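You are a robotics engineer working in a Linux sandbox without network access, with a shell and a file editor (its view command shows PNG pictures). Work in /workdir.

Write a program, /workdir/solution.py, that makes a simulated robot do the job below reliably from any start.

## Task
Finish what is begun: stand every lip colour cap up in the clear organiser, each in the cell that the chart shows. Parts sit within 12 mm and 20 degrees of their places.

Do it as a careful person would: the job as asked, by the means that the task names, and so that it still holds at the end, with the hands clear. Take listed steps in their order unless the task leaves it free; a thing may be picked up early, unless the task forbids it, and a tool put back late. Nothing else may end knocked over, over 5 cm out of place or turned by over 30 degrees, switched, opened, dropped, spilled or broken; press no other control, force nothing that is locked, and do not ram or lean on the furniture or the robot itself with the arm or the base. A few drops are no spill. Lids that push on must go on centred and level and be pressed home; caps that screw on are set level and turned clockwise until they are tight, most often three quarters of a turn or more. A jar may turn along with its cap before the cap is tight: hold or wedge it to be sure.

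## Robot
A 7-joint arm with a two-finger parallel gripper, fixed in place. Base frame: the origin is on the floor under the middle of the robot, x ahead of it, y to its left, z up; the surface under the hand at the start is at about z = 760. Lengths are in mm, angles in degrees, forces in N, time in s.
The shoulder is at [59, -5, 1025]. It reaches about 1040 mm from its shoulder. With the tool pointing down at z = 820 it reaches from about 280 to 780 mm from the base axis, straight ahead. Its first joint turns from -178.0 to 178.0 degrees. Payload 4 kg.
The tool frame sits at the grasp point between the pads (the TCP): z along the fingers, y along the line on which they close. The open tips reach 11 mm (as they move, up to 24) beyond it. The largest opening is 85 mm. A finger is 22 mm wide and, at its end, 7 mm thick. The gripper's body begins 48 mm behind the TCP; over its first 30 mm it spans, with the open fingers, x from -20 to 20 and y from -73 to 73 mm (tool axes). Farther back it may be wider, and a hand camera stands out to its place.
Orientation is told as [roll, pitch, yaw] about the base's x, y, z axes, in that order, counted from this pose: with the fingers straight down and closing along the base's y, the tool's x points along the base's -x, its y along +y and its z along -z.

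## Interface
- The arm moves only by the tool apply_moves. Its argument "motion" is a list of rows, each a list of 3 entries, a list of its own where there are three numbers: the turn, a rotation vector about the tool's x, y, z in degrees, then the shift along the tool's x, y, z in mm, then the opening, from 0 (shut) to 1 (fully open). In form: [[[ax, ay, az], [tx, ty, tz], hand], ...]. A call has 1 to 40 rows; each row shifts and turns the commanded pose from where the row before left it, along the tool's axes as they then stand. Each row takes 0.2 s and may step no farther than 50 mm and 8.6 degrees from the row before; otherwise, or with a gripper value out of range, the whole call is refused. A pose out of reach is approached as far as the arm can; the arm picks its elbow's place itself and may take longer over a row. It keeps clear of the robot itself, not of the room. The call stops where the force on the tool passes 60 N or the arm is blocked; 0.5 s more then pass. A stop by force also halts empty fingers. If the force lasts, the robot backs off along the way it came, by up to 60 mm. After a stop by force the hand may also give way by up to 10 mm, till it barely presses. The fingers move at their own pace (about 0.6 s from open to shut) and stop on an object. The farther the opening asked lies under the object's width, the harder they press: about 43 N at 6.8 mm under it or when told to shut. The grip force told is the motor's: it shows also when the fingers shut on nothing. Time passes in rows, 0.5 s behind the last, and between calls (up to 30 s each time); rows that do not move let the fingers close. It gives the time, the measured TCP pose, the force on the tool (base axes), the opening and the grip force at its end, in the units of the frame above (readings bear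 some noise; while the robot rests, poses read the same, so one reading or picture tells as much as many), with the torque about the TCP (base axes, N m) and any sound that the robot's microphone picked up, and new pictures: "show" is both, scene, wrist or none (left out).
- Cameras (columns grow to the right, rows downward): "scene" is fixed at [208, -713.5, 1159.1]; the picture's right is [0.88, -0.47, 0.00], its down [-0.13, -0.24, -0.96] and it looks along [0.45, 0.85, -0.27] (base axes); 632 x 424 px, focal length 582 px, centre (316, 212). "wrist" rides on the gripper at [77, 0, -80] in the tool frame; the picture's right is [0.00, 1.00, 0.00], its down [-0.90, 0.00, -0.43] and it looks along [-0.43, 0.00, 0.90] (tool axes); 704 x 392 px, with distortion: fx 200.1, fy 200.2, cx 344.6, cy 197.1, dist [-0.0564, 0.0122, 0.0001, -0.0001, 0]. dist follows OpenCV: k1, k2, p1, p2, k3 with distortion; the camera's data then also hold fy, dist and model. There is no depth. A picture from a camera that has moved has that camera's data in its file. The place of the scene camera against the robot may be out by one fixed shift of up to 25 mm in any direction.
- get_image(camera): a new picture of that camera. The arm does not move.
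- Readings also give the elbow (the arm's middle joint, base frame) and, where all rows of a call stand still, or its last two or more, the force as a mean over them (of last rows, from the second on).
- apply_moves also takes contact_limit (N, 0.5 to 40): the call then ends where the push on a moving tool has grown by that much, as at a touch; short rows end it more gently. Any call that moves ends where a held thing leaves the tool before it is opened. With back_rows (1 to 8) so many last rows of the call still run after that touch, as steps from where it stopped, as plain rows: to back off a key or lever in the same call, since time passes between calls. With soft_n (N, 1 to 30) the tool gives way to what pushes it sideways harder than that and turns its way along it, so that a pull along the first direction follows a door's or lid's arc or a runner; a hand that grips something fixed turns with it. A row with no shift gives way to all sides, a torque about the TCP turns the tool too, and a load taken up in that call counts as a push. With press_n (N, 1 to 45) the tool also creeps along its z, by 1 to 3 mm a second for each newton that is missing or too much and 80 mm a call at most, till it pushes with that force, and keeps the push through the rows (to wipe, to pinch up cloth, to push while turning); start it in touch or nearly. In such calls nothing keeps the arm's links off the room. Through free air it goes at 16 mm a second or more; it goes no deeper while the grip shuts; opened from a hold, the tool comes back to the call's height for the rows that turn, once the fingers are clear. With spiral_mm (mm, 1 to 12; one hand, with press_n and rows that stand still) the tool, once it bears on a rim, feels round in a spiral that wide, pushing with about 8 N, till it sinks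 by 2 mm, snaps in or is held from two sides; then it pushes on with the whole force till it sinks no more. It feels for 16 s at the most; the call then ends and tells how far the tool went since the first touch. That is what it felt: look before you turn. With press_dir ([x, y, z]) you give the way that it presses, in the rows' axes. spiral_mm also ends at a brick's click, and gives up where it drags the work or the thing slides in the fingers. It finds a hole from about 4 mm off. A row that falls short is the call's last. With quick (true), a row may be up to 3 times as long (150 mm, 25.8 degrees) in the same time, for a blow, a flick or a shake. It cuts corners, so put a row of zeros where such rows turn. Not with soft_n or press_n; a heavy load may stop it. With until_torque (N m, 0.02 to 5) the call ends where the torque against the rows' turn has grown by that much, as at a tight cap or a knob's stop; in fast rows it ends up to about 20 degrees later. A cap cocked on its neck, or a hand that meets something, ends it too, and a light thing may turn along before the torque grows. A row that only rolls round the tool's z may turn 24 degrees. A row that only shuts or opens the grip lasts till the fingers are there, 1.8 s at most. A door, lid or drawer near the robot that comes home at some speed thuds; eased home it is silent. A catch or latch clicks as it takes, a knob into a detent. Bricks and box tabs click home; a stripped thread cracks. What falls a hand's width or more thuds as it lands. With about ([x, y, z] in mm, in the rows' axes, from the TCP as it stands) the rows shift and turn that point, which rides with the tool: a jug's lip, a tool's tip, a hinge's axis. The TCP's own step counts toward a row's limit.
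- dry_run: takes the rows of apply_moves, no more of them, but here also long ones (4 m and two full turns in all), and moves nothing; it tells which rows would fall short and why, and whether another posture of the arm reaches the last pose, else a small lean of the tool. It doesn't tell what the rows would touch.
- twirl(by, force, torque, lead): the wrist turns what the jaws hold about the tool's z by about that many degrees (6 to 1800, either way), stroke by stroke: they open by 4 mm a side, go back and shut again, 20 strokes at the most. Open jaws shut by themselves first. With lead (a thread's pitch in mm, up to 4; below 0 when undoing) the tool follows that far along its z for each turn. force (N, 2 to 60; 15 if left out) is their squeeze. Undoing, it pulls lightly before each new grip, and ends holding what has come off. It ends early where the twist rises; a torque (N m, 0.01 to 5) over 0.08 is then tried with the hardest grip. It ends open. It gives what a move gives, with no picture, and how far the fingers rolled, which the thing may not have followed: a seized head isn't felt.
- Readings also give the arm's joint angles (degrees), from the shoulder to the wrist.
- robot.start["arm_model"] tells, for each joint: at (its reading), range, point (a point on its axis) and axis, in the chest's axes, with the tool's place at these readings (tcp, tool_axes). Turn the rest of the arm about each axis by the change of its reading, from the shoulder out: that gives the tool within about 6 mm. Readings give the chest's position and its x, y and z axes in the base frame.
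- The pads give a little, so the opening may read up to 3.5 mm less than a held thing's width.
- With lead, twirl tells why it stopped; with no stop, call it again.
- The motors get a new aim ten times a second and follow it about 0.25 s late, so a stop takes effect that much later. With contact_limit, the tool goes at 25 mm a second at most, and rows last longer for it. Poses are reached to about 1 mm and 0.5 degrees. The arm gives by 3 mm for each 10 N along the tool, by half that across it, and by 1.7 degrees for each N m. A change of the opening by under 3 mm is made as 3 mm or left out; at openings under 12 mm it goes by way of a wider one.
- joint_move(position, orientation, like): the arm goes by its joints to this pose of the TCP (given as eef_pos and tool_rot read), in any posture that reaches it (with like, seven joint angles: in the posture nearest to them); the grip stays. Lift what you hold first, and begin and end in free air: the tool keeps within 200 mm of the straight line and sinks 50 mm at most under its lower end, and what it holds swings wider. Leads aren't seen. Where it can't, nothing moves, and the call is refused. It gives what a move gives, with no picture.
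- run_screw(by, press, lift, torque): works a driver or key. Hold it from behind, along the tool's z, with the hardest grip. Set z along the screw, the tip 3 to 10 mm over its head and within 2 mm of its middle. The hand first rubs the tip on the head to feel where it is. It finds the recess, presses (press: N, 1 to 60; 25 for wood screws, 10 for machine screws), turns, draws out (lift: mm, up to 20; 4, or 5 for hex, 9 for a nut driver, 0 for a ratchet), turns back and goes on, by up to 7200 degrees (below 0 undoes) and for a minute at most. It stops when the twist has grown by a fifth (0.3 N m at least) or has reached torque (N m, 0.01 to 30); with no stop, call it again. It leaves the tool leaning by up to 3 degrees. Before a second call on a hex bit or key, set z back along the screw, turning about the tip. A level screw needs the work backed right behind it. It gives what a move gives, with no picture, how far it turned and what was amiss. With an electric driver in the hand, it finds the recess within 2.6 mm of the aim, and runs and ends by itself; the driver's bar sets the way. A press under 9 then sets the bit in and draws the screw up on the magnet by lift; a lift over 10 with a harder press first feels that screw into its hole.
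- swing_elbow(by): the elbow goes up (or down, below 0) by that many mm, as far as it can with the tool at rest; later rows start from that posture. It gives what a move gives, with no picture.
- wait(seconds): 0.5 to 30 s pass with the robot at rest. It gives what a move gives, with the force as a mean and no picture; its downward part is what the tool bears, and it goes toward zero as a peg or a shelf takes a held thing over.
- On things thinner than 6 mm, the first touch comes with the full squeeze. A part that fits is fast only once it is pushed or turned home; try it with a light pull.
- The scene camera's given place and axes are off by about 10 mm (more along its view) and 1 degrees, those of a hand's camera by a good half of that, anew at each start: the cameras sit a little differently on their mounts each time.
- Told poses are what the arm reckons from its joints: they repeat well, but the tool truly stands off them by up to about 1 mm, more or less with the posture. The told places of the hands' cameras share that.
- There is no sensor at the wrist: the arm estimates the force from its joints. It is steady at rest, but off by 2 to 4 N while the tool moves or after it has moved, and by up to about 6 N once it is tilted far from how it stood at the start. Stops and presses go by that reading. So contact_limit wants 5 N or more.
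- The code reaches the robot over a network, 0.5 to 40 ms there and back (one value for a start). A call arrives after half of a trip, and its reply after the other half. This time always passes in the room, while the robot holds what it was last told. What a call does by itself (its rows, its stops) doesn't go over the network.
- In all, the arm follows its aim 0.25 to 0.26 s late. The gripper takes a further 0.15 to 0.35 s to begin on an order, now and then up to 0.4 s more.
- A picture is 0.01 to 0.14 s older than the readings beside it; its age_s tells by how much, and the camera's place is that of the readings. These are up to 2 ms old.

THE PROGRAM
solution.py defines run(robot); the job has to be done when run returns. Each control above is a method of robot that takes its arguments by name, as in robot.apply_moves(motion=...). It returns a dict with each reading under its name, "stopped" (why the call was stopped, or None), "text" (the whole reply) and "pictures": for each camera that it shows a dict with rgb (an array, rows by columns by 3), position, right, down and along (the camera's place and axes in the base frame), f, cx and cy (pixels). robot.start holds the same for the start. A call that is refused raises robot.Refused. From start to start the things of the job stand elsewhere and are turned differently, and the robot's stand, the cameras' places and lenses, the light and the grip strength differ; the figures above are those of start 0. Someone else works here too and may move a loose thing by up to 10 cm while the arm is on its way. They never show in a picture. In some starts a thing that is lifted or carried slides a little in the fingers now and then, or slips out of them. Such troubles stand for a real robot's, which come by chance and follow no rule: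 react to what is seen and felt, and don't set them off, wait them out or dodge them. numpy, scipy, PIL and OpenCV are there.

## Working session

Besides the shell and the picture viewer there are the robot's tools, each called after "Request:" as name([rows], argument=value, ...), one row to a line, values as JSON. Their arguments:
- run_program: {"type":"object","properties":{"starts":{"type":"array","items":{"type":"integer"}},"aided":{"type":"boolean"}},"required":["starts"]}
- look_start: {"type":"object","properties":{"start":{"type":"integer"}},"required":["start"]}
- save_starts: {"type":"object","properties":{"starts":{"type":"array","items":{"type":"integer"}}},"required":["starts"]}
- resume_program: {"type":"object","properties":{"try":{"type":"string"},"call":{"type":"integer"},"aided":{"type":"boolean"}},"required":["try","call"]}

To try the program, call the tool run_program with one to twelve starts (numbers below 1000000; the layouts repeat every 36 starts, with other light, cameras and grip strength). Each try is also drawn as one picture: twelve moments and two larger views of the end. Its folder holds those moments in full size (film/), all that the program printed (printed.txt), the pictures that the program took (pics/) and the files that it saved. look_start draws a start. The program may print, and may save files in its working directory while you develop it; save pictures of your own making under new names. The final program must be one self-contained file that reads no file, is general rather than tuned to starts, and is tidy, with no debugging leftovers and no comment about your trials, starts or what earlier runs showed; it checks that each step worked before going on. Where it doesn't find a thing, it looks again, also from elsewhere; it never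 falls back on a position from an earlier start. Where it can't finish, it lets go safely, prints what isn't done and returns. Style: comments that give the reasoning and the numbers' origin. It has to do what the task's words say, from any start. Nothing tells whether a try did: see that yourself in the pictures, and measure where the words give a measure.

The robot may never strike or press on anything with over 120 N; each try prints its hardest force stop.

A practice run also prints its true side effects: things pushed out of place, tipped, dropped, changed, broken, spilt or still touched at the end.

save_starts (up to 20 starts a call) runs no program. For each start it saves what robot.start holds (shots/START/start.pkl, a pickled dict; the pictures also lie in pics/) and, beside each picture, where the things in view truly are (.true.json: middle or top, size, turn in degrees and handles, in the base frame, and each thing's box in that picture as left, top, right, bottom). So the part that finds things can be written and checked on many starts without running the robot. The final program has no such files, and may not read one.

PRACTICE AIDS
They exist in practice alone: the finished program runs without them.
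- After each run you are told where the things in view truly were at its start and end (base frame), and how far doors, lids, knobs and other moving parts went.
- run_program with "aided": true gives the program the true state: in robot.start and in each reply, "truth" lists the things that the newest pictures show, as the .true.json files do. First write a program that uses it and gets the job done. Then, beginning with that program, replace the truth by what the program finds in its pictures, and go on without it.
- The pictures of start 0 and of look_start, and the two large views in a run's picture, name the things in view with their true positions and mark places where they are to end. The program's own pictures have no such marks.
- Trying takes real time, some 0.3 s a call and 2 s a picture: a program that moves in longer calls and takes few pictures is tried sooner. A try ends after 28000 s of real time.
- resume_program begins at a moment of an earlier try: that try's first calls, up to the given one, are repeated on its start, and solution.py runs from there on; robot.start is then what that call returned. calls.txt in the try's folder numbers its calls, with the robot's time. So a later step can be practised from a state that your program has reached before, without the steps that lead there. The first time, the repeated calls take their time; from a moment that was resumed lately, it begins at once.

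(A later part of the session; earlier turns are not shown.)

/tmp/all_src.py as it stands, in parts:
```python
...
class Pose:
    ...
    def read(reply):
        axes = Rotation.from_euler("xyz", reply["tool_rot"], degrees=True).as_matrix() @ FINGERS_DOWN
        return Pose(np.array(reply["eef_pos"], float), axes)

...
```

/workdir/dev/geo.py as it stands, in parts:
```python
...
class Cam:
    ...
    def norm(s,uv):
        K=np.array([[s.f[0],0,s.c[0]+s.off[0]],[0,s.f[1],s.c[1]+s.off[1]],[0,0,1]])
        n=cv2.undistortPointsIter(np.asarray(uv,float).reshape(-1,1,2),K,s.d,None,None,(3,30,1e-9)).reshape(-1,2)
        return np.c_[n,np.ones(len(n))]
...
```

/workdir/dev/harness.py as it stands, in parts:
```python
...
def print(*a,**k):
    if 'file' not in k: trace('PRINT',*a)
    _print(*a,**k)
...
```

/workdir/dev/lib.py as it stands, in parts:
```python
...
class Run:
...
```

```bash
cd /workdir && cat src/f_organiser.py src/g_scene.py src/h_grips.py
```

```text
# ---------------------------------------------------------------- the organiser

# Its own frame lies on the table under its middle, x toward its back. It is a stair of 4 rows of 6 cells; the
# sizes were measured in the hand camera's pictures and the floors by touch.
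CELL_PITCH, CELL_WIDTH, HALF_DEPTH, HALF_WIDTH = 25.0, 23.0, 51.0, 76.0
FLOORS = (2.0, 11.0, 20.0, 29.0)        # from the front row to the back row


def rim_height(x):
    return np.minimum(47.6 + 0.4 * x, 63)


def cell_floor(row, column):
    """The middle of a cell's floor; row 0 is the front one and column 0 the left one as the robot sees them."""
    return np.array([(row - 1.5) * CELL_PITCH, (2.5 - column) * CELL_PITCH, FLOORS[row]])


def cell_depth(row):
    """How far a cell's floor lies under its front rim; the back rim is up to 10 mm higher."""
    return rim_height(cell_floor(row, 0)[0] - CELL_PITCH / 2) - FLOORS[row]


def cell_of(kind):
    """(row, column) of the cell that the chart gives to this kind."""
    line, column = divmod(KINDS.index(kind), 6)
    return 3 - line, column


def rim_marks():
    """Points on the walls' upper edges, which show as thin bright lines, with the edges' directions and rows."""
    marks = []
    for row, step in itertools.product(range(4), (-6, -2, 2, 6)):
        x = cell_floor(row, 0)[0]
        marks += [(x - 12.5, y + step, rim_height(x - 12.5), 0, 1, 0, row) for y in np.arange(-62.5, 63, 25)]
        marks += [(x + step, y, rim_height(x + step), 1, 0, 0.4, row) for y in np.arange(-75, 76, 25)]
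    marks = np.array(marks)
    return marks[:, :3], marks[:, 3:6], marks[:, 6]


RIM_POINTS, RIM_DIRECTIONS, RIM_ROWS = rim_marks()


def organiser_at(x, y, heading):
    return Pose(np.array([x, y, TABLE]), turn("z", heading))


def beside(organiser, shifts):
    """The pose shifted by each pair of these distances along its own x and y."""
    return [organiser.moved(organiser.axes[:, :2] @ shift) for shift in itertools.product(shifts, repeat=2)]


def guess_organiser(sights):
    """Sweep the grid of rims over maps of thin bright lines, one map for each row's height. The open side faces
    the robot, as its chart does."""
    lines = np.zeros((4, 2) + MAP_SHAPE, np.float32)
    for row in range(4):
        points = map_points(TABLE + rim_height(cell_floor(row, 0)[0] - 6))
        total = 1e-3
        for view, visible in sights:
            pixels = view.project(points)
            lightness = sample(view.tones[..., 0], pixels)
            weight = sample(visible, pixels) * np.exp(-(np.linalg.norm(points - view.camera.at, axis=-1) / 250) ** 2)
            total = total + weight
            for way in (0, 1):
                flanks = np.roll(lightness, 2, axis=way), np.roll(lightness, -2, axis=way)
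                ridge = np.clip(lightness - np.maximum(*flanks), 0, 0.04) * (np.minimum(*flanks) > -0.15)
                lines[row, way] += weight * ridge
        lines[row] /= total + 0.1
    best = (-np.inf, None)
    for heading in range(-24, 25, 2):
        cells = (RIM_POINTS @ turn("z", heading).T)[:, :2] / MAP_CELL
        score = np.zeros((MAP_SHAPE[0] - 130, MAP_SHAPE[1] - 130), np.float32)
        for (i, j), row, direction in zip(cells.round().astype(int) + 65, RIM_ROWS, RIM_DIRECTIONS):
            score += lines[int(row), int(direction[0]), i:i + score.shape[0], j:j + score.shape[1]]
        place = MAP_CORNER + MAP_CELL * (np.array(np.unravel_index(score.argmax(), score.shape)) + 65)
        best = max(best, (score.max(), (*place, heading)))
    return organiser_at(*best[1])


def rims_in_sight(view, visible, organiser, standing):
    """Which marks are near enough to show, and behind neither the hand nor a standing tube."""
    to_eye = organiser.to_own(view.camera.at) - RIM_POINTS
    rays = RIM_POINTS + np.arange(4, 140, 6.0)[:, None, None] * unit(to_eye)
    return ((np.linalg.norm(to_eye, axis=1) < 330) & (nearest(standing, rays).min(axis=0) > 1.5)
            & (sample(visible, view.project(organiser.to_base(RIM_POINTS))) > 0.99))


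def fit_organiser(sights, guess, standing):
    """The organiser's pose from its rims within a few mm of the guess, and the share of the rims in sight that
    were found there. The standing tubes are given in its own frame."""
    start = np.array([*guess.at[:2], bearing(guess.axes[:, 0])])
    place, seen = start, [rims_in_sight(view, visible, guess, standing) for view, visible in sights]
    for reach in (4, 2.5, 1.5):
        organiser, matches, in_sight = organiser_at(*place), [], 0
        for (view, _), marks in zip(sights, seen):
            pixels, normals = across(view, organiser.to_base(RIM_POINTS), RIM_DIRECTIONS @ organiser.axes.T)
            found, strength = strongest(view.grey, pixels, normals, reach, order=2)
            flanks = [sample(view.tones[..., 0], found + side * normals) for side in (-2.5, 2.5)]
            marks = marks & (abs(flanks[0] - flanks[1]) < 0.2)      # an edge behind a rim would draw it aside
            good = marks & (strength > 0.015 * sample(view.grey, pixels))
            matches.append((view, RIM_POINTS[good], found[good], normals[good]))
            in_sight += marks.sum()

        def misfit(place):      # the tail is a weak pull toward the guess, for when few rims show
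            organiser = organiser_at(*place)
            gaps = [((view.project(organiser.to_base(points)) - found) * normals).sum(axis=1)
                    for view, points, found, normals in matches]
            return np.concatenate(gaps + [0.3 * (place - start)])

        place = least_squares(misfit, place, loss="cauchy", f_scale=0.5).x
    return organiser_at(*place), (abs(misfit(place)[:-3]) < 0.8).sum() / max(in_sight, 30)
# ---------------------------------------------------------------- what is where

BEGUN = [kind for kind in KINDS[:6] if kind.name != "square beige"]      # these stand in the back row already


def room_beside(tube, points):
    """Room for a finger tip that comes down beside a lying tube. A tip that overlaps a round flank a little rolls
    it aside; one that overlaps an end or a square tube lands on it, so such overlaps count several times."""
    offset = points - tube.middle
    side, over = abs(offset @ tube.sides()[0]), np.maximum(offset[..., 2], 0)
    radial = (np.maximum(side, over) if tube.kind.square else np.hypot(side, over)) - tube.kind.radius
    if tube.kind.square:
        radial = np.minimum(radial, 3 * radial - 3)
    return np.maximum(radial, 3 * (abs(offset @ tube.axis) - tube.kind.length / 2) - 4)


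@dataclass
class Scene:
    organiser: Pose
    standing: dict          # kind: its tube in the organiser's frame
    lying: dict             # kind: its tube on the table
    furniture: np.ndarray   # map of the signed distance from the chart, the wall, the boxes and the unseen

    @staticmethod
    def upright(kind):
        return Tube(kind, cell_floor(*cell_of(kind)), UP)

    def standing_tubes(self):
        return [tube.seen_from(self.organiser) for tube in self.standing.values()]

    def to_do(self):
        return [kind for kind in KINDS if kind not in self.standing]

    def without(self, kind):
        return replace(self, standing={k: tube for k, tube in self.standing.items() if k is not kind},
                       lying={k: tube for k, tube in self.lying.items() if k is not kind})

    def sight(self, view, within=math.inf):
        """(view, mask of what is hidden neither by the hand nor by a tube that stands within this level distance
        of the camera)."""
        tubes = [tube for tube in self.standing_tubes() if math.dist(tube.top[:2], view.camera.at[:2]) < within]
        return view, view.open_sky * ~view.silhouette([tube.surface() for tube in tubes], grow=2)

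    def sights_of(self, views, tube):
        """The views with masks of what hides this standing tube."""
        others = self.without(tube.kind)
        return [others.sight(view, math.dist(tube.top[:2], view.camera.at[:2])) for view in views]

    def find_upright(self, views, kind, cell):
        """The best match for a tube of this kind in this cell."""
        tube = Tube(kind, cell_floor(*cell), UP).seen_from(self.organiser)
        return fit_upright(self.sights_of(views, tube), tube)

    def agreement(self, views):
        """The mean colour likeness of what shows of the standing tubes."""
        ratings = np.array([rate(self.sights_of(views, tube), tube.kind, tube.foot[None], tube.axis[None])
                            for tube in self.standing_tubes()])[..., 0]
        return ratings[:, 0] @ ratings[:, 2] / (ratings[:, 2].sum() + 0.1)

    def locate(self, views, guesses):
        """(score from 0 to 2, pose) of the organiser's best fit near any of the guesses. The rims give the exact
        pose, but look alike from cell to cell; the standing tubes tell which cell is which."""
        sights = [(view, view.open_sky) for view in views]
        fits = sorted((fit_organiser(sights, guess, self.standing.values()) for guess in guesses),
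                      key=lambda found: -found[1])
        near = sorted(views, key=lambda view: math.dist(view.camera.at, fits[0][0].at))[:3]
        return max(((share + replace(self, organiser=pose).agreement(near), pose) for pose, share in fits[:5]),
                   key=lambda option: option[0])

    def map_table(self, views):
        """Find the lip colours that are still to do. Whatever else is not table, the flat green mat or the
        organiser is taken to be tall furniture."""
        sights = [self.sight(view) for view in views]
        tones, points = mosaic(sights), map_points(TABLE + 8)
        smooth = cv2.GaussianBlur(tones, (0, 0), 1.2)
        bare, by_organiser = bare_table(tones), self.from_organiser(points) < 28
        wide_open = opened(bare, 18, 2000) | by_organiser       # larger than any blank patch of the chart
        region = distance_transform_edt(~wide_open) * MAP_CELL < 70     # half of the widest heap
        found = find_tubes(sights, tones, region, self.to_do())
        self.lying = {tube.kind: tube for tube in found}
        mat = (smooth[..., 1] < -0.08) & (smooth[..., 2] > 0.28)
        clear = opened(bare, 9, 0) | mat | by_organiser | (nearest(found, points) < 20)
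        clear |= points[..., 0] < 420       # the table's front edge and the floor before it
        solid = opened(~clear, 16, 1200)
        self.furniture = MAP_CELL * (distance_transform_edt(~solid) - distance_transform_edt(solid)).astype(np.float32)

    def from_furniture(self, points):
        over = points[..., 2] - (TABLE + 300)       # the chart, 270 mm high, is the tallest thing before the wall
        return np.maximum(sample(self.furniture, map_pixels(points)), np.where(points[..., 0] < 900, over, -99))

    def from_organiser(self, points):
        x, y, z = np.moveaxis(self.organiser.to_own(points), -1, 0)
        gaps = np.stack([abs(x) - HALF_DEPTH, abs(y) - HALF_WIDTH, 0.93 * (z - rim_height(x))])
        return np.linalg.norm(np.maximum(gaps, 0), axis=0) + np.minimum(gaps.max(axis=0), 0)

    def from_cells(self, points):
        """Distance from the organiser and what stands in it."""
        return np.minimum(self.from_organiser(points), nearest(self.standing_tubes(), points))

    def from_things(self, points):
        return np.minimum(self.from_cells(points), nearest(self.lying.values(), points))
# ---------------------------------------------------------------- choosing grips

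AMPLE = 3.0     # more room than this is worth nothing: tubes are located and poses reached to about 1 mm
FINGER_GAPS = np.array([4.0, 3, 2, 1, 0, -1, -2, -3, -4])
HOVER = 45.0    # over a grip: the finger tips are clear of all lying tubes
SHOVE = 70.0    # the fingers' stroke, which moves a tube by about 55 mm
SLANT = 28.0    # between the fingers and a tube that is to be stood up: any less and the wrist meets the table


@dataclass
class Grip:
    pose: Pose
    opening: float      # on the way down
    room: float         # the least room anywhere; below 0 the fingers have to wedge tubes apart
    cost: float


def grip_pose(tube, axes, station, floor_gap):
    """The TCP's pose with the middle between the finger tips at this distance from the tube's foot, and the
    pads' lowest corner floor_gap over the table."""
    width = tube.kind.width
    drop = PAD_HALF_WIDTH * abs(axes[2, 0]) + (width / 2 + 3 + PAD_THICKNESS) * abs(axes[2, 1])
    tips = tube.at(station)
    rise = np.cross(tube.axis, axes[:, 1])
    tips = tips + rise * (TABLE + floor_gap + drop - tips[2]) / rise[2]
    return Pose(tips - tip_reach(width) * axes[:, 2], axes)


def finger_gaps(scene, tube, pose):
    """For each finger the gap to the tube that leaves it most room, and the least room of the two."""
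    gaps, rooms = [], []
    for pad, side in zip(finger_parts(round(tube.kind.width)), (1, -1)):
        points = pose.to_base(pad[pad[:, 2] > 0]) + side * FINGER_GAPS[:, None, None] * pose.axes[:, 1]
        room = np.minimum(nearest([tube, *scene.lying.values()], points, room_beside),
                          scene.from_organiser(points) - 1).min(axis=1)
        best = np.minimum(room, AMPLE + 0.5).argmax()
        gaps.append(FINGER_GAPS[best])
        rooms.append(room[best])
    return gaps, min(rooms)


def hand_room(scene, pose, opening):
    """Room for all of the hand but its pads; -inf where it would touch what has to stay as it is. Nothing here
    overhangs, so the way straight down is free if its end is. The fingers' sloping backs may push lying tubes
    aside; the furniture's outline is rough, so it gets five times the margin."""
    parts = [pose.to_base(part) for part in finger_parts(round(opening)) + [HAND_BODY]]
    backs, rest, points = np.concatenate(parts[2:4]), np.concatenate(parts[4:]), np.concatenate(parts)
    tubes, organiser = nearest(scene.standing_tubes(), points).min(), scene.from_organiser(points).min()
    furniture, table = scene.from_furniture(points).min(), rest[:, 2].min() - TABLE
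    # The chart leans back by 0.44 mm for each mm of height. Most of that is counted on where no grip is roomier.
    receded = points - np.outer(0.35 * (points[:, 2] - TABLE) * (points[:, 0] < 880), level(0))
    if min(tubes - 4, organiser - 1.5, scene.from_furniture(receded).min() - 3, table - 2) < 0:
        return -math.inf
    return min(tubes - 4, 2 * organiser - 4, furniture / 5, table - 3,
               nearest(scene.lying.values(), rest).min() - 3, nearest(scene.lying.values(), backs).min() + 5)


def contact_length(tube, pose):
    """How long a stretch of the tube's axis lies between the pads."""
    x, _, z = pose.to_own(tube.at(np.arange(0.5, tube.kind.length))).T
    return ((abs(x) < PAD_HALF_WIDTH) & (z < tip_reach(tube.kind.width) - 1)).sum()


def best_grip(scene, arm, tube, options):
    """The roomiest and plainest grip among (cost, pose) options, each centred on the tube; None if the hand
    gets to none of them."""
    scene, best = scene.without(tube.kind), None
    scene.lying = {kind: other for kind, other in scene.lying.items() if math.dist(other.middle, tube.middle) < 320}
    for cost, pose in sorted(options, key=lambda option: option[0]):
        if best and cost >= best.cost:
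            break
        (left, right), room = finger_gaps(scene, tube, pose)
        if best and cost + AMPLE - room >= best.cost:
            continue
        pose, opening = pose.moved((left - right) / 2 * pose.axes[:, 1] * [1, 1, 0]), tube.kind.width + left + right
        postures = [arm.posture(pose.moved(lift * UP)) for lift in (0, HOVER)]
        if None in postures:
            continue
        room = min(room, hand_room(scene, pose, opening), AMPLE)
        cost += AMPLE - room + 0.2 * max(awkwardness for _, awkwardness in postures)
        if cost < (best.cost if best else math.inf):
            best = Grip(pose, opening, room, cost)
    return best


def carrying_grip(scene, arm, tube, biases=()):
    """A grip from above, anywhere along the tube, to move it to a free spot. Each (pose, cost) of the biases adds
    its cost to the grips that are like it."""
    half, options = tube.kind.length / 2, []
    for along, flip, pitch, roll in itertools.product(np.linspace(-half, half, 15), (0, 180),
                                                      (0, -12, 12, -25, 25, -36, 36), (0, -10, 10, -18, 18)):
        pose = grip_pose(tube, attitude(bearing(tube.axis) + flip, pitch, roll), half + along, floor_gap=1.2)
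        contact = contact_length(tube, pose)
        if contact >= 8:
            cost = 0.6 * (along / half) ** 2 + 0.012 * abs(pitch) + 0.15 * max(0, 16 - contact)
            cost += (0.02 if tube.kind.square else 0.009) * roll ** 2       # it grips high, or tips a square tube
            options.append((cost + sum(extra for other, extra in biases if pose.near(other, 12, 16)), pose))
    return best_grip(scene, arm, tube, options)


def shoving_start(scene, arm, tube):
    """Where the shut fingers come down to push the tube along its axis, toward the roomier side. That brings one
    end out from beside whatever leaves no room for a grip. None if they get at neither end."""
    scene, side, options = scene.without(tube.kind), tube.sides()[0], []
    fixed, pads = replace(scene, lying={}), np.concatenate(finger_parts(0)[:2])
    for way, yaw, lean, aside in itertools.product((tube.axis, -tube.axis), range(0, 360, 90),
                                                   (0, -18, 18, -27, 27, -36, 36), np.arange(-9, 10, 1.5)):
        axes = Rotation.from_rotvec(lean * way, degrees=True).as_matrix() @ attitude(bearing(way) + yaw)
        start = Pose(tube.middle - (tube.kind.length / 2 + 22) * way + aside * side - tip_reach(0) * axes[:, 2], axes)
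        start = start.moved((TABLE + 1.5 - start.to_base(pads)[:, 2].min()) * UP)
        bite = -tube.distance(start.moved(35 * way).to_base(pads)).min()
        if bite > 2 and nearest(scene.lying.values(), start.to_base(pads)).min() > 2:
            ahead = tube.middle + np.outer(tube.kind.length / 2 + np.array([30, 55]), way)
            # There is more room toward the robot: the organiser is low there, and the chart far.
            freedom = min(scene.from_organiser(ahead).mean(), scene.from_furniture(ahead).min(), 40) - 15 * way[0]
            options.append((abs(lean) / 20 - freedom / 5 - bite, start, way))
    for cost, start, way in sorted(options, key=lambda option: option[0]):
        path = [start.moved(HOVER * UP), *(start.moved(distance * way) for distance in np.linspace(0, SHOVE, 8))]
        if all(hand_room(fixed, pose, 0) > -math.inf and arm.posture(pose) for pose in path):
            return Grip(start, 0, 0, cost)
    return None


def slanting_pose(tube, slant, depth):
    """The pose of a low grip from behind the cap, with the tips' middle this deep under the top of the cap."""
    return grip_pose(tube, attitude(bearing(tube.axis), 90 - slant), tube.kind.length - depth, floor_gap=0.6)


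def standing_grip(scene, arm, tube, slant, depth):
    return best_grip(scene, arm, tube, [(0, slanting_pose(tube, slant, depth))])


def grip_depth(scene, kind):
    """How deep under the top of the cap to grip a tube that is to be stood up: deep is safer, above all for long
    tubes, but the fingers should end up beside little more than the tops of its neighbours in the row."""
    tube = scene.upright(kind)
    tops = [other.top[2] for other in scene.standing.values() if np.linalg.norm(other.foot - tube.foot) < 26]
    return np.clip(tube.top[2] - max(tops, default=0) + 5, 16 if kind.length > 95 else 13, 21)


def holding_pose(scene, held, tube):
    """The TCP's pose at which the held tube (tool frame) is this one in the organiser (its own frame). The hand
    leans toward the robot, over the rows that are still empty."""
    slant = math.degrees(math.atan2(-held.axis[0], -held.axis[2]))
    lean = Rotation.align_vectors(tube.axis, UP)[0].as_matrix()
    axes = scene.organiser.axes @ lean @ attitude(0, -slant)
    return Pose(scene.organiser.to_base(tube.foot) - axes @ held.foot, axes)


def placing_pose(scene, held, lift=0.0, shift=0.0):
    """The TCP's pose that stands the held tube in its cell, lift over the floor and shifted to the left."""
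    return holding_pose(scene, held, Tube(held.kind, cell_floor(*cell_of(held.kind)) + [0, shift, lift], UP))


def in_hand(tube, pose):
    """The tube in the tool frame once the fingers have shut on it at this pose, which centres it between them."""
    own = tube.relative_to(pose)
    axis = unit(own.axis * [1, 0, 1])
    station = -own.foot @ own.axis
    return Tube(tube.kind, own.at(station) * [1, 0, 1] - station * axis, axis)


def slant_for(scene, arm, kind):
    """The steeper the hand stands at a near cell, the less the arm has to fold."""
    tube = lying(kind, 0, 0, 0)
    for slant in (SLANT, 26, 24, 23):
        held = in_hand(tube, slanting_pose(tube, slant, 17))
        if all(arm.posture(placing_pose(scene, held, lift)) for lift in (0, HOVER)):
            break
    return slant


def free_spot(scene, arm, held, origin):
    """The TCP's pose that lays the tube, taken at the pose origin, down where a slanting grip has ample room, or
    failing that merely clear of everything; None if there is no such spot. The cap points roughly at the robot,
    for a plain posture."""
    kind, heading = held.kind, bearing(origin.axes @ held.axis)
    slant, depth = slant_for(scene, arm, kind), grip_depth(scene, kind)
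    spots = []
    for x, y in itertools.product(range(470, 741, 15), range(-400, 561, 15)):
        spots += [(math.dist((x, y), origin.at[:2]) / 500 + abs(math.hypot(x, y) - 700) / 100 + abs(twist) / 60,
                   lying(kind, x, y, bearing((x, y)) + 180 + twist)) for twist in (0, -25, 25, -50, 50)]
    spots = [tube for _, tube in sorted(spots, key=lambda spot: spot[0])]
    cores = np.array([tube.at(np.linspace(0, kind.length, 6)) for tube in spots])
    clear = (scene.from_things(cores).min(axis=1) > 29) & (scene.from_furniture(cores).min(axis=1) > 60)
    clear &= scene.from_organiser(cores).min(axis=1) > 75       # it has yet to fill up
    fallback = None
    for tube in itertools.islice(itertools.compress(spots, clear), 1500):
        axes = turn("z", bearing(tube.axis) - heading) @ origin.axes
        pose = Pose(np.r_[(tube.middle - axes @ held.middle)[:2], origin.at[2]], axes)
        if fallback and not arm.posture(slanting_pose(tube, slant, depth)):
            continue
        if arm.posture(pose) and arm.posture(pose.moved(HOVER * UP)) and hand_room(scene, pose, kind.width + 8) > AMPLE:
            grip = standing_grip(scene, arm, tube, slant, depth)
            if grip and grip.room >= AMPLE and grip.cost < 0.3:
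                return pose
            fallback = fallback or pose
    return fallback


def seating(scene, held):
    """(lift, shift) at which to let go of the held tube: as near the floor as the fingers get beside the
    neighbours, using the cell's play to the side if that helps, but at least 8 mm inside the cell. Neighbours
    give way by 2 mm and right themselves; None if even that is not enough."""
    play = max(0.0, (CELL_WIDTH - held.kind.width) / 2 - 2)
    fingers, others = hand_points(held.kind.width), scene.standing_tubes()
    options = list(itertools.product(np.arange(0.5, cell_depth(cell_of(held.kind)[0]) - 8, 1.5),
                                     play * np.array([0, 0.5, -0.5, 1, -1])))
    rooms = np.minimum([nearest(others, placing_pose(scene, held, *option).to_base(fingers)).min()
                        for option in options], 1.5)
    return options[rooms.argmax()] if rooms.max() > -2 else None
```

```bash
cd /workdir && cat src/i_ways.py src/j_hand.py; cat dev/sub.py dev/build.py dev/lib.py dev/pr.sh; ls dev runs
```

```text
# ---------------------------------------------------------------- finding a way

RISES, PULLS = (0, 25, 50, 85, 120, 160, 200, 250), (0, 30, -40, 70, 130)       # up, and toward the robot


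class Route:
    """Ways to a target: straight slides up from the things, a swing by the joints, and straight slides down.
    They are as low as is safe, so that a tube that slips out does not fall far."""

    def __init__(self, scene, arm, opening, held, target):
        self.scene, self.arm, self.target = scene, arm, target
        fingers = np.concatenate(finger_parts(round(opening)))[::3]
        self.body = np.concatenate([fingers, HAND_BODY] + ([held.surface()] if held else []))
        # Room from the filled cells, the furniture and the table. A swing's path is known to about 10 mm, and two
        # lying tubes, one on the other, are 38 mm high.
        self.wanted, self.least = np.array([26, 14, 50 if held else 65]), np.array([12, 2, 38])

    def room(self, poses):
        points = np.concatenate([pose.to_base(self.body) for pose in poses])
        close = points[self.scene.from_organiser(points) < 130]
        return np.array([self.scene.from_cells(close).min(initial=30), self.scene.from_furniture(points).min(),
                         points[:, 2].min() - TABLE])

    def penalty(self, room):
        """What too little room in a swing is worth, in mm of detour."""
        return np.maximum(self.wanted - room, 0) @ [30, 9, 15] if (room >= self.least).all() else math.inf

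    def swing_room(self, first, last):
        path = np.linspace(first, last, 3 + int(abs(last - first).max() / 2.5))
        return self.room([self.arm.forward(joints)[0] for joints in path])

    def swing_stops(self, first, last):
        """The postures between these two that make the swing safe: none, or one with the shoulder and the elbow
        raised. None if there is no such swing."""
        raised = [(first + last) / 2 - [0, shoulder, 0, elbow, 0, 0, 0]
                  for shoulder, elbow in sorted(itertools.product((0, 15, 30), (0, 20, 40, 60)), key=sum)[1:]]
        for stops in [[]] + [[via] for via in raised if via[3] > 22]:       # the elbow must not go straight
            path = [first, *stops, last]
            if all(self.penalty(self.swing_room(a, b)) < math.inf for a, b in zip(path, path[1:])):
                return stops
        return None

    def can_slide(self, start, end):
        """Slides are true to 1 mm, so they may pass closer. Nothing overhangs, so upright ones are always free."""
        if math.dist(start.at[:2], end.at[:2]) < 0.1 and start.near(end, math.inf, 0.1):
            return True
        return (self.room(start.steps_to(end, 8, 3)) >= [4, min(3, self.room([start])[1] - 1), 25]).all()

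    def exits(self, pose):
        """(length, room at the end, poses) of the slides from this pose to places that a swing may start from."""
        ways, inward = [(0, [pose])], -level(bearing(pose.at))
        for rise, pull in list(itertools.product(RISES, PULLS))[1:]:
            if stop := self.arm.within_reach(pose.moved(rise * UP + pull * inward)):
                by = sorted(ways[1:], key=lambda way: math.dist(way[1][-1].at, stop.at))[:2]
                if way := next((way for _, way in ways[:1] + by if self.can_slide(way[-1], stop)), None):
                    leans = not stop.near(pose, math.inf, 1)
                    ways.append((rise + 0.6 * abs(pull) + 10 * len(way) + 40 * leans, way + [stop]))
        return [(length, room, way) for length, way in ways if ((room := self.room(way[-1:])) >= self.least).all()]

    def arrivals(self):
        return self.exits(self.target)

    def plan(self, here, joints):
        """(poses up, the swing's last joint angles, poses down from there) of the best way; None if there is none."""
        pairs = [(self.penalty(np.minimum(up[1], down[1])), up[0] + down[0], up[2], down[2])
                 for up, down in itertools.product(self.exits(here), self.arrivals)]
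        best, best_cost, postures = None, math.inf, {id(here): joints}
        for least_penalty, detour, up, down in sorted(pairs, key=lambda pair: pair[0] + pair[1]):
            if least_penalty + detour >= best_cost:
                break
            if id(up[-1]) not in postures:
                postures[id(up[-1])] = self.arm.follow(joints, up[-1])
            first = postures[id(up[-1])]
            if last := self.arm.posture(down[-1], first):
                cost = self.penalty(self.swing_room(first, last[0])) + detour
                if cost < best_cost:
                    best, best_cost = (up[1:], last[0], down[::-1]), cost
        return best
# ---------------------------------------------------------------- moving

class Mishap(Exception):
    """Things are not as they were thought to be: a tube has gone, slipped out or is in the way."""


class Hand:
    """The arm's controls, and what the gripper holds."""

    def __init__(self, robot):
        self.robot, self.reply = robot, robot.start
        self.arm = Arm(robot.start)
        self.mount = NOMINAL_MOUNT
        self.order = 85.0       # the opening last asked for
        self.held = None        # the tube between the fingers, in the tool frame
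        self.origin = None      # a pose at which it lies on the table

    @property
    def pose(self):
        return Pose.read(self.reply)

    @property
    def joints(self):
        return np.array(self.reply["joint angles"])

    @property
    def opening(self):
        return self.reply["grip_width"]

    def view(self):
        """The picture that came with the last move."""
        return View(self.reply["pictures"]["wrist"], self.pose, self.opening, self.mount, self.held)

    def take_reply(self, reply):
        """Keep the readings, and notice a lost tube: the pads give by 3.5 mm at most."""
        self.reply = reply
        if self.held and self.opening < self.held.kind.width - 4.5:
            name, self.held = self.held.kind.name, None
            raise Mishap(f"{name} slipped out of the fingers")

    @property
    def stopped_in_vain(self):
        """The robot also stops, one call late, for a tube that is already known to be out of the fingers."""
        return "left the tool" in (self.reply["stopped"] or "") and not self.held

    def slide(self, *stages, step=45.0, **options):
        """Go in straight lines through poses; a number among them sets the opening. Only a move with a
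        contact_limit may be stopped on its way."""
        rows, pose = [], self.pose
        for stage in stages:
            if isinstance(stage, Pose):
                for after in pose.steps_to(stage, step, 7):
                    twist = Rotation.from_matrix(pose.axes.T @ after.axes).as_rotvec(degrees=True)
                    rows.append([twist.tolist(), pose.to_own(after.at).tolist(), self.order / 85])
                    pose = after
            else:
                self.order = float(stage)
            rows.append([[0, 0, 0], [0, 0, 0], self.order / 85])        # the arm lags by a row, and would cut corners
        for first in range(0, len(rows), 40):
            self.take_reply(self.robot.apply_moves(motion=rows[first:first + 40], **options))
            if self.reply["stopped"]:
                if self.stopped_in_vain:
                    self.slide(*stages, step=step, **options)
                elif "contact_limit" not in options:
                    raise Mishap("the arm was stopped on its way")
                return

    def swing(self, pose, joints, longest=75.0):
        """Go by the joints. The robot promises its path only to 200 mm and may refuse a long one, so the way is
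        cut into legs along the straight line between the two postures."""
        first = self.joints
        legs = math.ceil(np.linalg.norm(joints - first) / longest + 1e-6)
        for leg, via in enumerate(np.linspace(first, joints, legs + 1)[1:], 1):
            stop = pose if leg == legs else self.arm.forward(via)[0]
            orientation = Rotation.from_matrix(stop.axes @ FINGERS_DOWN).as_euler("xyz", degrees=True)
            try:
                self.take_reply(self.robot.joint_move(position=stop.at.tolist(), orientation=orientation.tolist(),
                                                      like=via.tolist()))
            except self.robot.Refused:
                if longest < 20:
                    raise Mishap("the arm finds no way") from None
                self.swing(stop, via, np.linalg.norm(via - self.joints) / 1.9)
            if self.stopped_in_vain:
                self.swing(stop, via)
            if self.reply["stopped"]:
                raise Mishap("the arm was stopped on its way")

    def travel(self, scene, target, *further, **options):
        """Go to the target, clear of everything, and slide on through further stages."""
        narrow = [38] if self.opening > 42 else []      # the open hand is 146 mm wide
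        route = Route(scene, self.arm, 38 if narrow else self.opening, self.held, target)
        if self.pose.near(target, 70, 30) and route.can_slide(self.pose, target):
            self.slide(*narrow, target, *further, **options)
            return
        for _ in range(3):
            if not (way := route.plan(self.pose, self.joints)):
                break
            up, joints, down = way
            self.slide(*narrow, *up)
            # In slides the arm places its elbow as it likes, so the swing is checked anew.
            if (stops := route.swing_stops(self.joints, joints)) is not None:
                for via in stops:
                    self.swing(self.arm.forward(via)[0], via)
                self.swing(down[0], joints)
                self.slide(*(down[1:] or down), *further, **options)
                return
        raise Mishap("the arm finds no way")
def sub(f,a,b):
    f=f if '/' in f else __import__('glob').glob(f'/workdir/src/{f}_*.py')[0]
    s=open(f).read()
    if s.count(a)!=1: print('FAILED',f,s.count(a),repr(a[:90])); return
    open(f,'w').write(s.replace(a,b))
import glob,sys
src='\n\n'.join(open(f).read() for f in sorted(glob.glob('/workdir/src/[a-z]_*.py')))
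if len(sys.argv)>1 and sys.argv[1]=='final': open('/workdir/solution.py','w').write(src)
else:
    extra=open(sys.argv[1]).read() if len(sys.argv)>1 else ''
    open('/workdir/solution.py','w').write(src+'\n'+extra+"\nTRACED=[n for n in 'fit_lying fit_organiser carrying_grip standing_grip shoving_start free_spot seating turned_in_hand has_rival'.split() if n in globals()]\n"+open('/workdir/dev/harness.py').read())
import glob,pickle,time,json,os,sys
_src=''.join(open(f).read()+'\n\n' for f in sorted(glob.glob('/workdir/src/[a-z]_*.py')))
open('/tmp/all_src.py','w').write(_src); exec(compile(_src,'/tmp/all_src.py','exec'),globals())
np.set_printoptions(suppress=True,precision=2,linewidth=200)
SURVEYS=sorted(glob.glob('/workdir/runs/01[01]_*')); OLD=sorted(glob.glob('/workdir/runs/00[45]_*'))
MOUNTS=pickle.load(open('/workdir/dev/mounts.pkl','rb'))
def load(d,name='log.pkl'):
    L=pickle.load(open(d+'/'+name,'rb'))
    V=[View(r['pictures']['wrist'],Pose.read(r),r['grip_width'],NOMINAL_MOUNT) for r in L[1:] if 'wrist' in r['pictures']]
    V=[v for v in V if v.opening>80 and v.tool.axes[2,2]<-.9 and v.tool.at[2]<1010]
    m=Pose(*MOUNTS[d]) if d in MOUNTS else calibrate_mount(V)
    for v in V: v.mount_at(m)
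    return V,m,L
def truth(d):
    L=pickle.load(open(d+'/log.pkl','rb'))
    if 'truth' in L[0]: return {t['name']:t for t in L[0]['truth']}
    s=int(d.split('start')[1])%36; th={}
    for c in('scene','wrist'):
        for t in json.load(open(f'/workdir/shots/{s}/pics/000_{c}.true.json'))['things']: th[t['name']]=t
    return th
def save(im,f='/tmp/a.png'): cv2.imwrite(f,np.clip(im,0,255).astype(np.uint8)[...,::-1] if im.ndim==3 else np.clip(im,0,255).astype(np.uint8))
def tile(ims,cols):
    h=max(i.shape[0] for i in ims);w=max(i.shape[1] for i in ims)
    ims=[np.pad(i,((0,h-i.shape[0]+2),(0,w-i.shape[1]+2))+((0,0),)*(i.ndim-2)) for i in ims]; ims+= [ims[0]*0]*(-len(ims)%cols)
    return np.vstack([np.hstack(ims[i:i+cols]) for i in range(0,len(ims),cols)])
def untone(t):
    L,a,b=np.moveaxis(t,-1,0); g=L-(a-b)/3
    return np.exp(np.stack([g+a,g,g-b],-1))*1.25-.25
NAMES={'black lipstick':'black lipstick','pale pink lemon-print lip gloss':'pale pink, lemon','lilac-cap lip gloss':'lilac cap, no lemon','peach lemon-print lip gloss':'peach, lemon','square pink lipstick':'square pink lipstick','gold-cap lip gloss':'brown, gold cap','crusted cream lip oil':'cream, crusted','silver-cap lip gloss':'red, silver cap','purple lip cream':'all purple','coral and pink lip tint':'coral and pink','flower-cap lip gloss':'flowers on the cap','red-striped lip tint':'red stripes','crusted white lip tint':'slim white, crusted','clear pink lip gloss':'long, all pink','short pink black-cap lip gloss':'short, black cap','long red black-cap lip gloss':'long, black cap','frosted-cap lip tint':'dark red, grey cap'}
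def true_tubes(th):
    o={}
    for k,t in th.items():
        if k in NAMES:
            u=level(t['yaw']+90); o[NAMES[k]]=(np.array(t['centre'])-u*t['size'][2]/2,t['yaw']+90)
    return o
KN={k.name:k for k in KINDS}
def scenes():
    F={**pickle.load(open('/workdir/dev/found0.pkl','rb')),**pickle.load(open('/workdir/dev/found1.pkl','rb'))}
    return {d:(Scene(Pose(*f['org']),{k:Scene.upright(k) for k in BEGUN},{KN[n]:Tube(KN[n],a,b) for n,a,b in f['tubes']},f['furn']),Arm(f['start']),f['tones'].astype(np.float32)) for d,f in sorted(F.items())}
def unp(x):
    if isinstance(x,tuple) and x and x[0]=='T': return Tube(KN[x[1]],x[2],x[3])
    if isinstance(x,tuple) and x and x[0]=='P': return Pose(x[1],x[2])
    return [unp(y) for y in x] if isinstance(x,list) else x
class Run:
    def __init__(s,d):
        s.d=d if d.startswith('/') else '/workdir/runs/'+d; s.log,ev=pickle.load(open(s.d+'/log.pkl','rb')); s.ev=[(i,n,unp(a),unp(r)) for i,n,a,r in ev]
        s.mount=next(unp(r['belief']['mount']) for r in s.log if 'belief' in r); s.pics=[i for i,r in enumerate(s.log) if i and 'wrist' in r['pictures']]
    def view(s,i):
        r=s.log[i]; p=r['pictures']['wrist']; return View({**p,'rgb':cv2.imdecode(p['rgb'],1)},Pose.read(r),r['grip_width'],s.mount,s.held(i) if 'belief' in r else None)
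    def scene(s,i):
        b=s.log[i]['belief']; return Scene(unp(b['org']),{t.kind:t for t in unp(b['standing'])},{t.kind:t for t in unp(b['lying'])},None)
    def held(s,i): return unp(s.log[i]['belief']['held'])
    def truth(s,i): return {NAMES.get(t['name'],t['name']):t for t in s.log[i].get('truth',[])}
    def true_lying(s,i): return {KN[n]:Tube(KN[n],f,level(h)) for n,(f,h) in true_tubes({t['name']:t for t in s.log[i].get('truth',[]) if t['tilt']>85 and t['centre'][2]<773}).items()}
def crop(v,at,Z=3,size=340,tubes=(),flip=False):
    c0=v.project(at); M=np.float32([[Z,0,-Z*c0[0]+size/2],[0,Z,-Z*c0[1]+size/2]])
    im=cv2.warpAffine(v.rgb*150/np.percentile(v.grey,70),M,(size,size),flags=cv2.INTER_CUBIC).clip(0,255).astype(np.uint8)
    for t,col in tubes:
        px=v.project(t.surface())*Z+M[:,2]; cv2.polylines(im,[cv2.convexHull((px*8).round().astype(np.int32))],True,col,1,cv2.LINE_AA,3)
    return im[::-1,::-1].copy() if flip else im
def label(im,t): cv2.putText(im,str(t),(3,13),0,.45,(255,255,0),1,cv2.LINE_AA); return im
def full_scene(R,i):
    S=R.scene(i); S0=Scene(S.organiser,{k:Scene.upright(k) for k in BEGUN},{},None); S0.map_table([R.view(j) for j in R.pics[:7]]); S.furniture=S0.furniture; return S
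#!/bin/bash
# PRINT lines with the call number before them
for d in "$@"; do echo "== $d"; awk '/^ *#[0-9]/{n=$1; w=$3} /^PRINT/{sub("PRINT Looking again: ","");print n, w, $0}' runs/$d/trace.txt | uniq -f2 -c | cut -c5-110; done
dev:
ba.py
build.py
cache.py
calls.py
corr.pkl
e_tubes.tpl
evalfind.py
exp_base.py
fake.py
fing.pkl
fing.py
forces.py
found0.pkl
found1.pkl
geo.py
gone.py
harness.py
jumps.py
kinds.pkl
learn.py
lib.py
mk.py
mounts.pkl
org.pkl
orgfit.py
picks.py
pr.sh
simjob.py
sub.py
survey_main.py
takes.py
th19.pkl
tr.sh
turned.py
upstats.py
ways.py

runs:
003_start1
004_start0
004_start4
005_start1
005_start18
005_start19
005_start20
005_start26
005_start6
006_start19
007_start19
008_start19
009_start13
010_start13
011_start38
011_start43
011_start47
011_start50
011_start51
011_start64
011_start66
011_start69
011_start70
011_start72
012_start13
013_start1
013_start13
013_start19
014_start13
015_start100
015_start101
015_start102
015_start103
015_start104
015_start105
015_start13
015_start19
016_start0
016_start103
016_start104
016_start105
016_start13
016_start19
016_start20
016_start4
017_start19
018_start19
019_start19
020_start109
020_start110
020_start111
020_start113
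020_start114
020_start115
020_start116
020_start117
020_start118
020_start119
020_start120
020_start122
```

```bash
cd /workdir && cat dev/harness.py dev/calls.py; cat > /tmp/n.py <<'EOF'
exec(open('/workdir/dev/lib.py').read())
for s in (109,110,111,113,114,115,116,117,118,119,120,122):
    try: R=Run(f'020_start{s}')
    except Exception as e: print(s,'x',e); continue
    last=None;lasti=None
    for i,r in enumerate(R.log):
        t=next((t for t in r.get('truth',[]) if 'organiser' in t['name']),None)
        if not t: continue
        p=np.r_[t['centre'][:2],t['yaw']]
        if last is not None and (np.linalg.norm(p[:2]-last[:2])>0.8 or abs(p[2]-last[2])>0.5): print(s,lasti,'->',i,p-last)
        last=p;lasti=i
EOF
OMP_NUM_THREADS=1 python /tmp/n.py
```

```text
import pickle,time,traceback
np.set_printoptions(suppress=True,precision=1,linewidth=250)
_T=open('trace.txt','a'); _LOG=[]; _EV=[]; _t0=time.time()
def trace(*a): print(*a,file=_T,flush=True)
def _s(x):
    if isinstance(x,Tube): return f'<{x.kind.name} {x.middle} h{bearing(x.axis):.1f} z{x.axis[2]:.2f}>'
    if isinstance(x,Kind): return x.name
    if isinstance(x,Pose): return f'P{x.at}{Rotation.from_matrix(x.axes@FINGERS_DOWN).as_euler("xyz",degrees=True)}'
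    if isinstance(x,Grip): return f'G({_s(x.pose)} w{x.opening:.1f} room{x.room:.1f} cost{x.cost:.1f})'
    if isinstance(x,(tuple,list)): return '('+', '.join(_s(y) for y in x[:6])+')'
    if isinstance(x,(float,np.floating)): return '%.2f'%x
    if isinstance(x,(int,bool,str,np.bool_)) or x is None: return str(x)
    if isinstance(x,np.ndarray) and x.size<8: return str(x)
    return '.'
def _p(x):
    if isinstance(x,Tube): return ('T',x.kind.name,x.foot,x.axis)
    if isinstance(x,Pose): return ('P',x.at,x.axes)
    if isinstance(x,(tuple,list)): return [_p(y) for y in x]
    if isinstance(x,dict): return [_p(y) for y in x.values()]
    return x if isinstance(x,(int,float,str,np.floating)) else None
class _Proxy:
    def __init__(s,r): s._r=r; s.start=r.start; s.Refused=r.Refused; s._rec(r.start,'start',{})
    def _rec(s,r,n,kw):
        c=dict(r); c.pop('text',0); c['pictures']={k:{**p,'rgb':cv2.imencode('.jpg',p['rgb'],[cv2.IMWRITE_JPEG_QUALITY,96,cv2.IMWRITE_JPEG_SAMPLING_FACTOR,cv2.IMWRITE_JPEG_SAMPLING_FACTOR_444])[1]} for k,p in (r.get('pictures') or {}).items()}
        j=_JOB[0] if _JOB else None
        if j and j.scene: c['belief']=dict(held=_p(j.hand.held),org=_p(j.scene.organiser),lying=_p(j.scene.lying),standing=_p(j.scene.standing),mount=_p(j.hand.mount),ctx=list(_CTX))
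        c['call']=(n,kw); _LOG.append(c)
        trace('   #%d'%(len(_LOG)-1),n[:5],'w%.0f c%.0f'%(time.time()-_t0,r['clock']),r['eef_pos'],r['tool_rot'],'F',r['wrist_force'],'g',r['grip_width'],r['gripper_force'],'J',np.array(r['joint angles']).round().astype(int),'PIC' if c['pictures'] else '',('STOP '+r['stopped'][:110]) if r.get('stopped') else '',[ (k,r[k]) for k in r if 'sound' in k or 'heard' in k] or '')
        return r
    def __getattr__(s,n):
        if time.time()-_t0>BUDGET or len(_LOG)>1500: raise _Over()
        f=getattr(s._r,n); return lambda **kw: s._rec(f(**kw),n,kw)
class _Over(BaseException): pass
BUDGET=globals().get('BUDGET',5000)
_JOB=[]; _CTX=[]
def _wrap(f,name,pre):
    def g(*a,**k):
        if name.startswith('Job') and not _JOB: _JOB.append(a[0])
        if pre: trace('>'*(1+len(_CTX)),name,' '.join(x for x in map(_s,a) if x!='.'))
        elif any(c in('Job.survey','free_spot','has_rival','Scene.locate') for c in _CTX) and name in('fit_lying','standing_grip','fit_organiser'): return f(*a,**k)
        _CTX.append(name); t=time.process_time()
        try: r=f(*a,**k)
        finally: _CTX.pop()
        if r is not None or not pre: trace(' '*(1+len(_CTX)),name,'->',_s(r),'%.1fs'%(time.process_time()-t))
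        _EV.append((len(_LOG)-1,name,_p(a),_p(r)))
        return r
    return g
for _n in [n for n in vars(Job) if not n.startswith('_') and n not in('work','attempt','stand_up','has_turned','relocate','heeds')]: setattr(Job,_n,_wrap(getattr(Job,_n),'Job.'+_n,True))
for _n in ('locate','find_upright'): setattr(Scene,_n,_wrap(getattr(Scene,_n),'Scene.'+_n,False))
Route.plan=_wrap(Route.plan,'Route.plan',False)
for _n in TRACED: globals()[_n]=_wrap(globals()[_n],_n,False)
_run=run; _print=print
def print(*a,**k):
    if 'file' not in k: trace('PRINT',*a)
    _print(*a,**k)
def run(robot):
    global _t0
    _t0=time.time()
    if 'KNOWN' in globals(): BEGUN.extend(k for k in KINDS if k.name in KNOWN)
    try: _run(_Proxy(robot))
    except _Over: print('DEV BUDGET OVER')
    except BaseException: trace(traceback.format_exc()); raise
    finally: pickle.dump((_LOG,_EV),open('log.pkl','wb'))
import sys,re
d,a,b=sys.argv[1],int(sys.argv[2]),int(sys.argv[3]); cur=0
for l in open(f'/workdir/runs/{d}/trace.txt'):
    m=re.match(r' *#(\d+)',l)
    if m: cur=int(m[1])
    if a<=cur<=b and (len(sys.argv)>4 or not re.search('fit_lying|-> None|Job.refit|Job.stand_up|> Job.pick',l)):
        l=re.sub(r' +',' ',l.strip()).replace(', ',','); l=re.sub(r' w\d+ c\d+','',l); l=re.sub(r'(\d)\.\d(?=[,\]])',r'\1',l) if m else re.sub(r' \d+\.\ds$','',l)
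        print(re.sub(r'stopped in row (\d+): the force on the tool changed.*',r'contact\1',l)[:150])
109 x 
110 422 -> 423 [0. 1. 0.]
111 219 -> 220 [1. 0. 0.]
113 292 -> 293 [8. 6. 1.]
114 752 -> 753 [-1. -1.  0.]
116 x 
117 286 -> 287 [1. 0. 0.]
117 321 -> 322 [0. 0. 1.]
117 322 -> 323 [6. 2. 3.]
117 386 -> 387 [ 1.  0. -1.]
117 422 -> 423 [ 1.  0. -1.]
117 483 -> 484 [1. 0. 1.]
119 305 -> 306 [1. 0. 0.]
119 369 -> 370 [ 2.  1. -1.]
122 215 -> 216 [13.  4. -7.]
```

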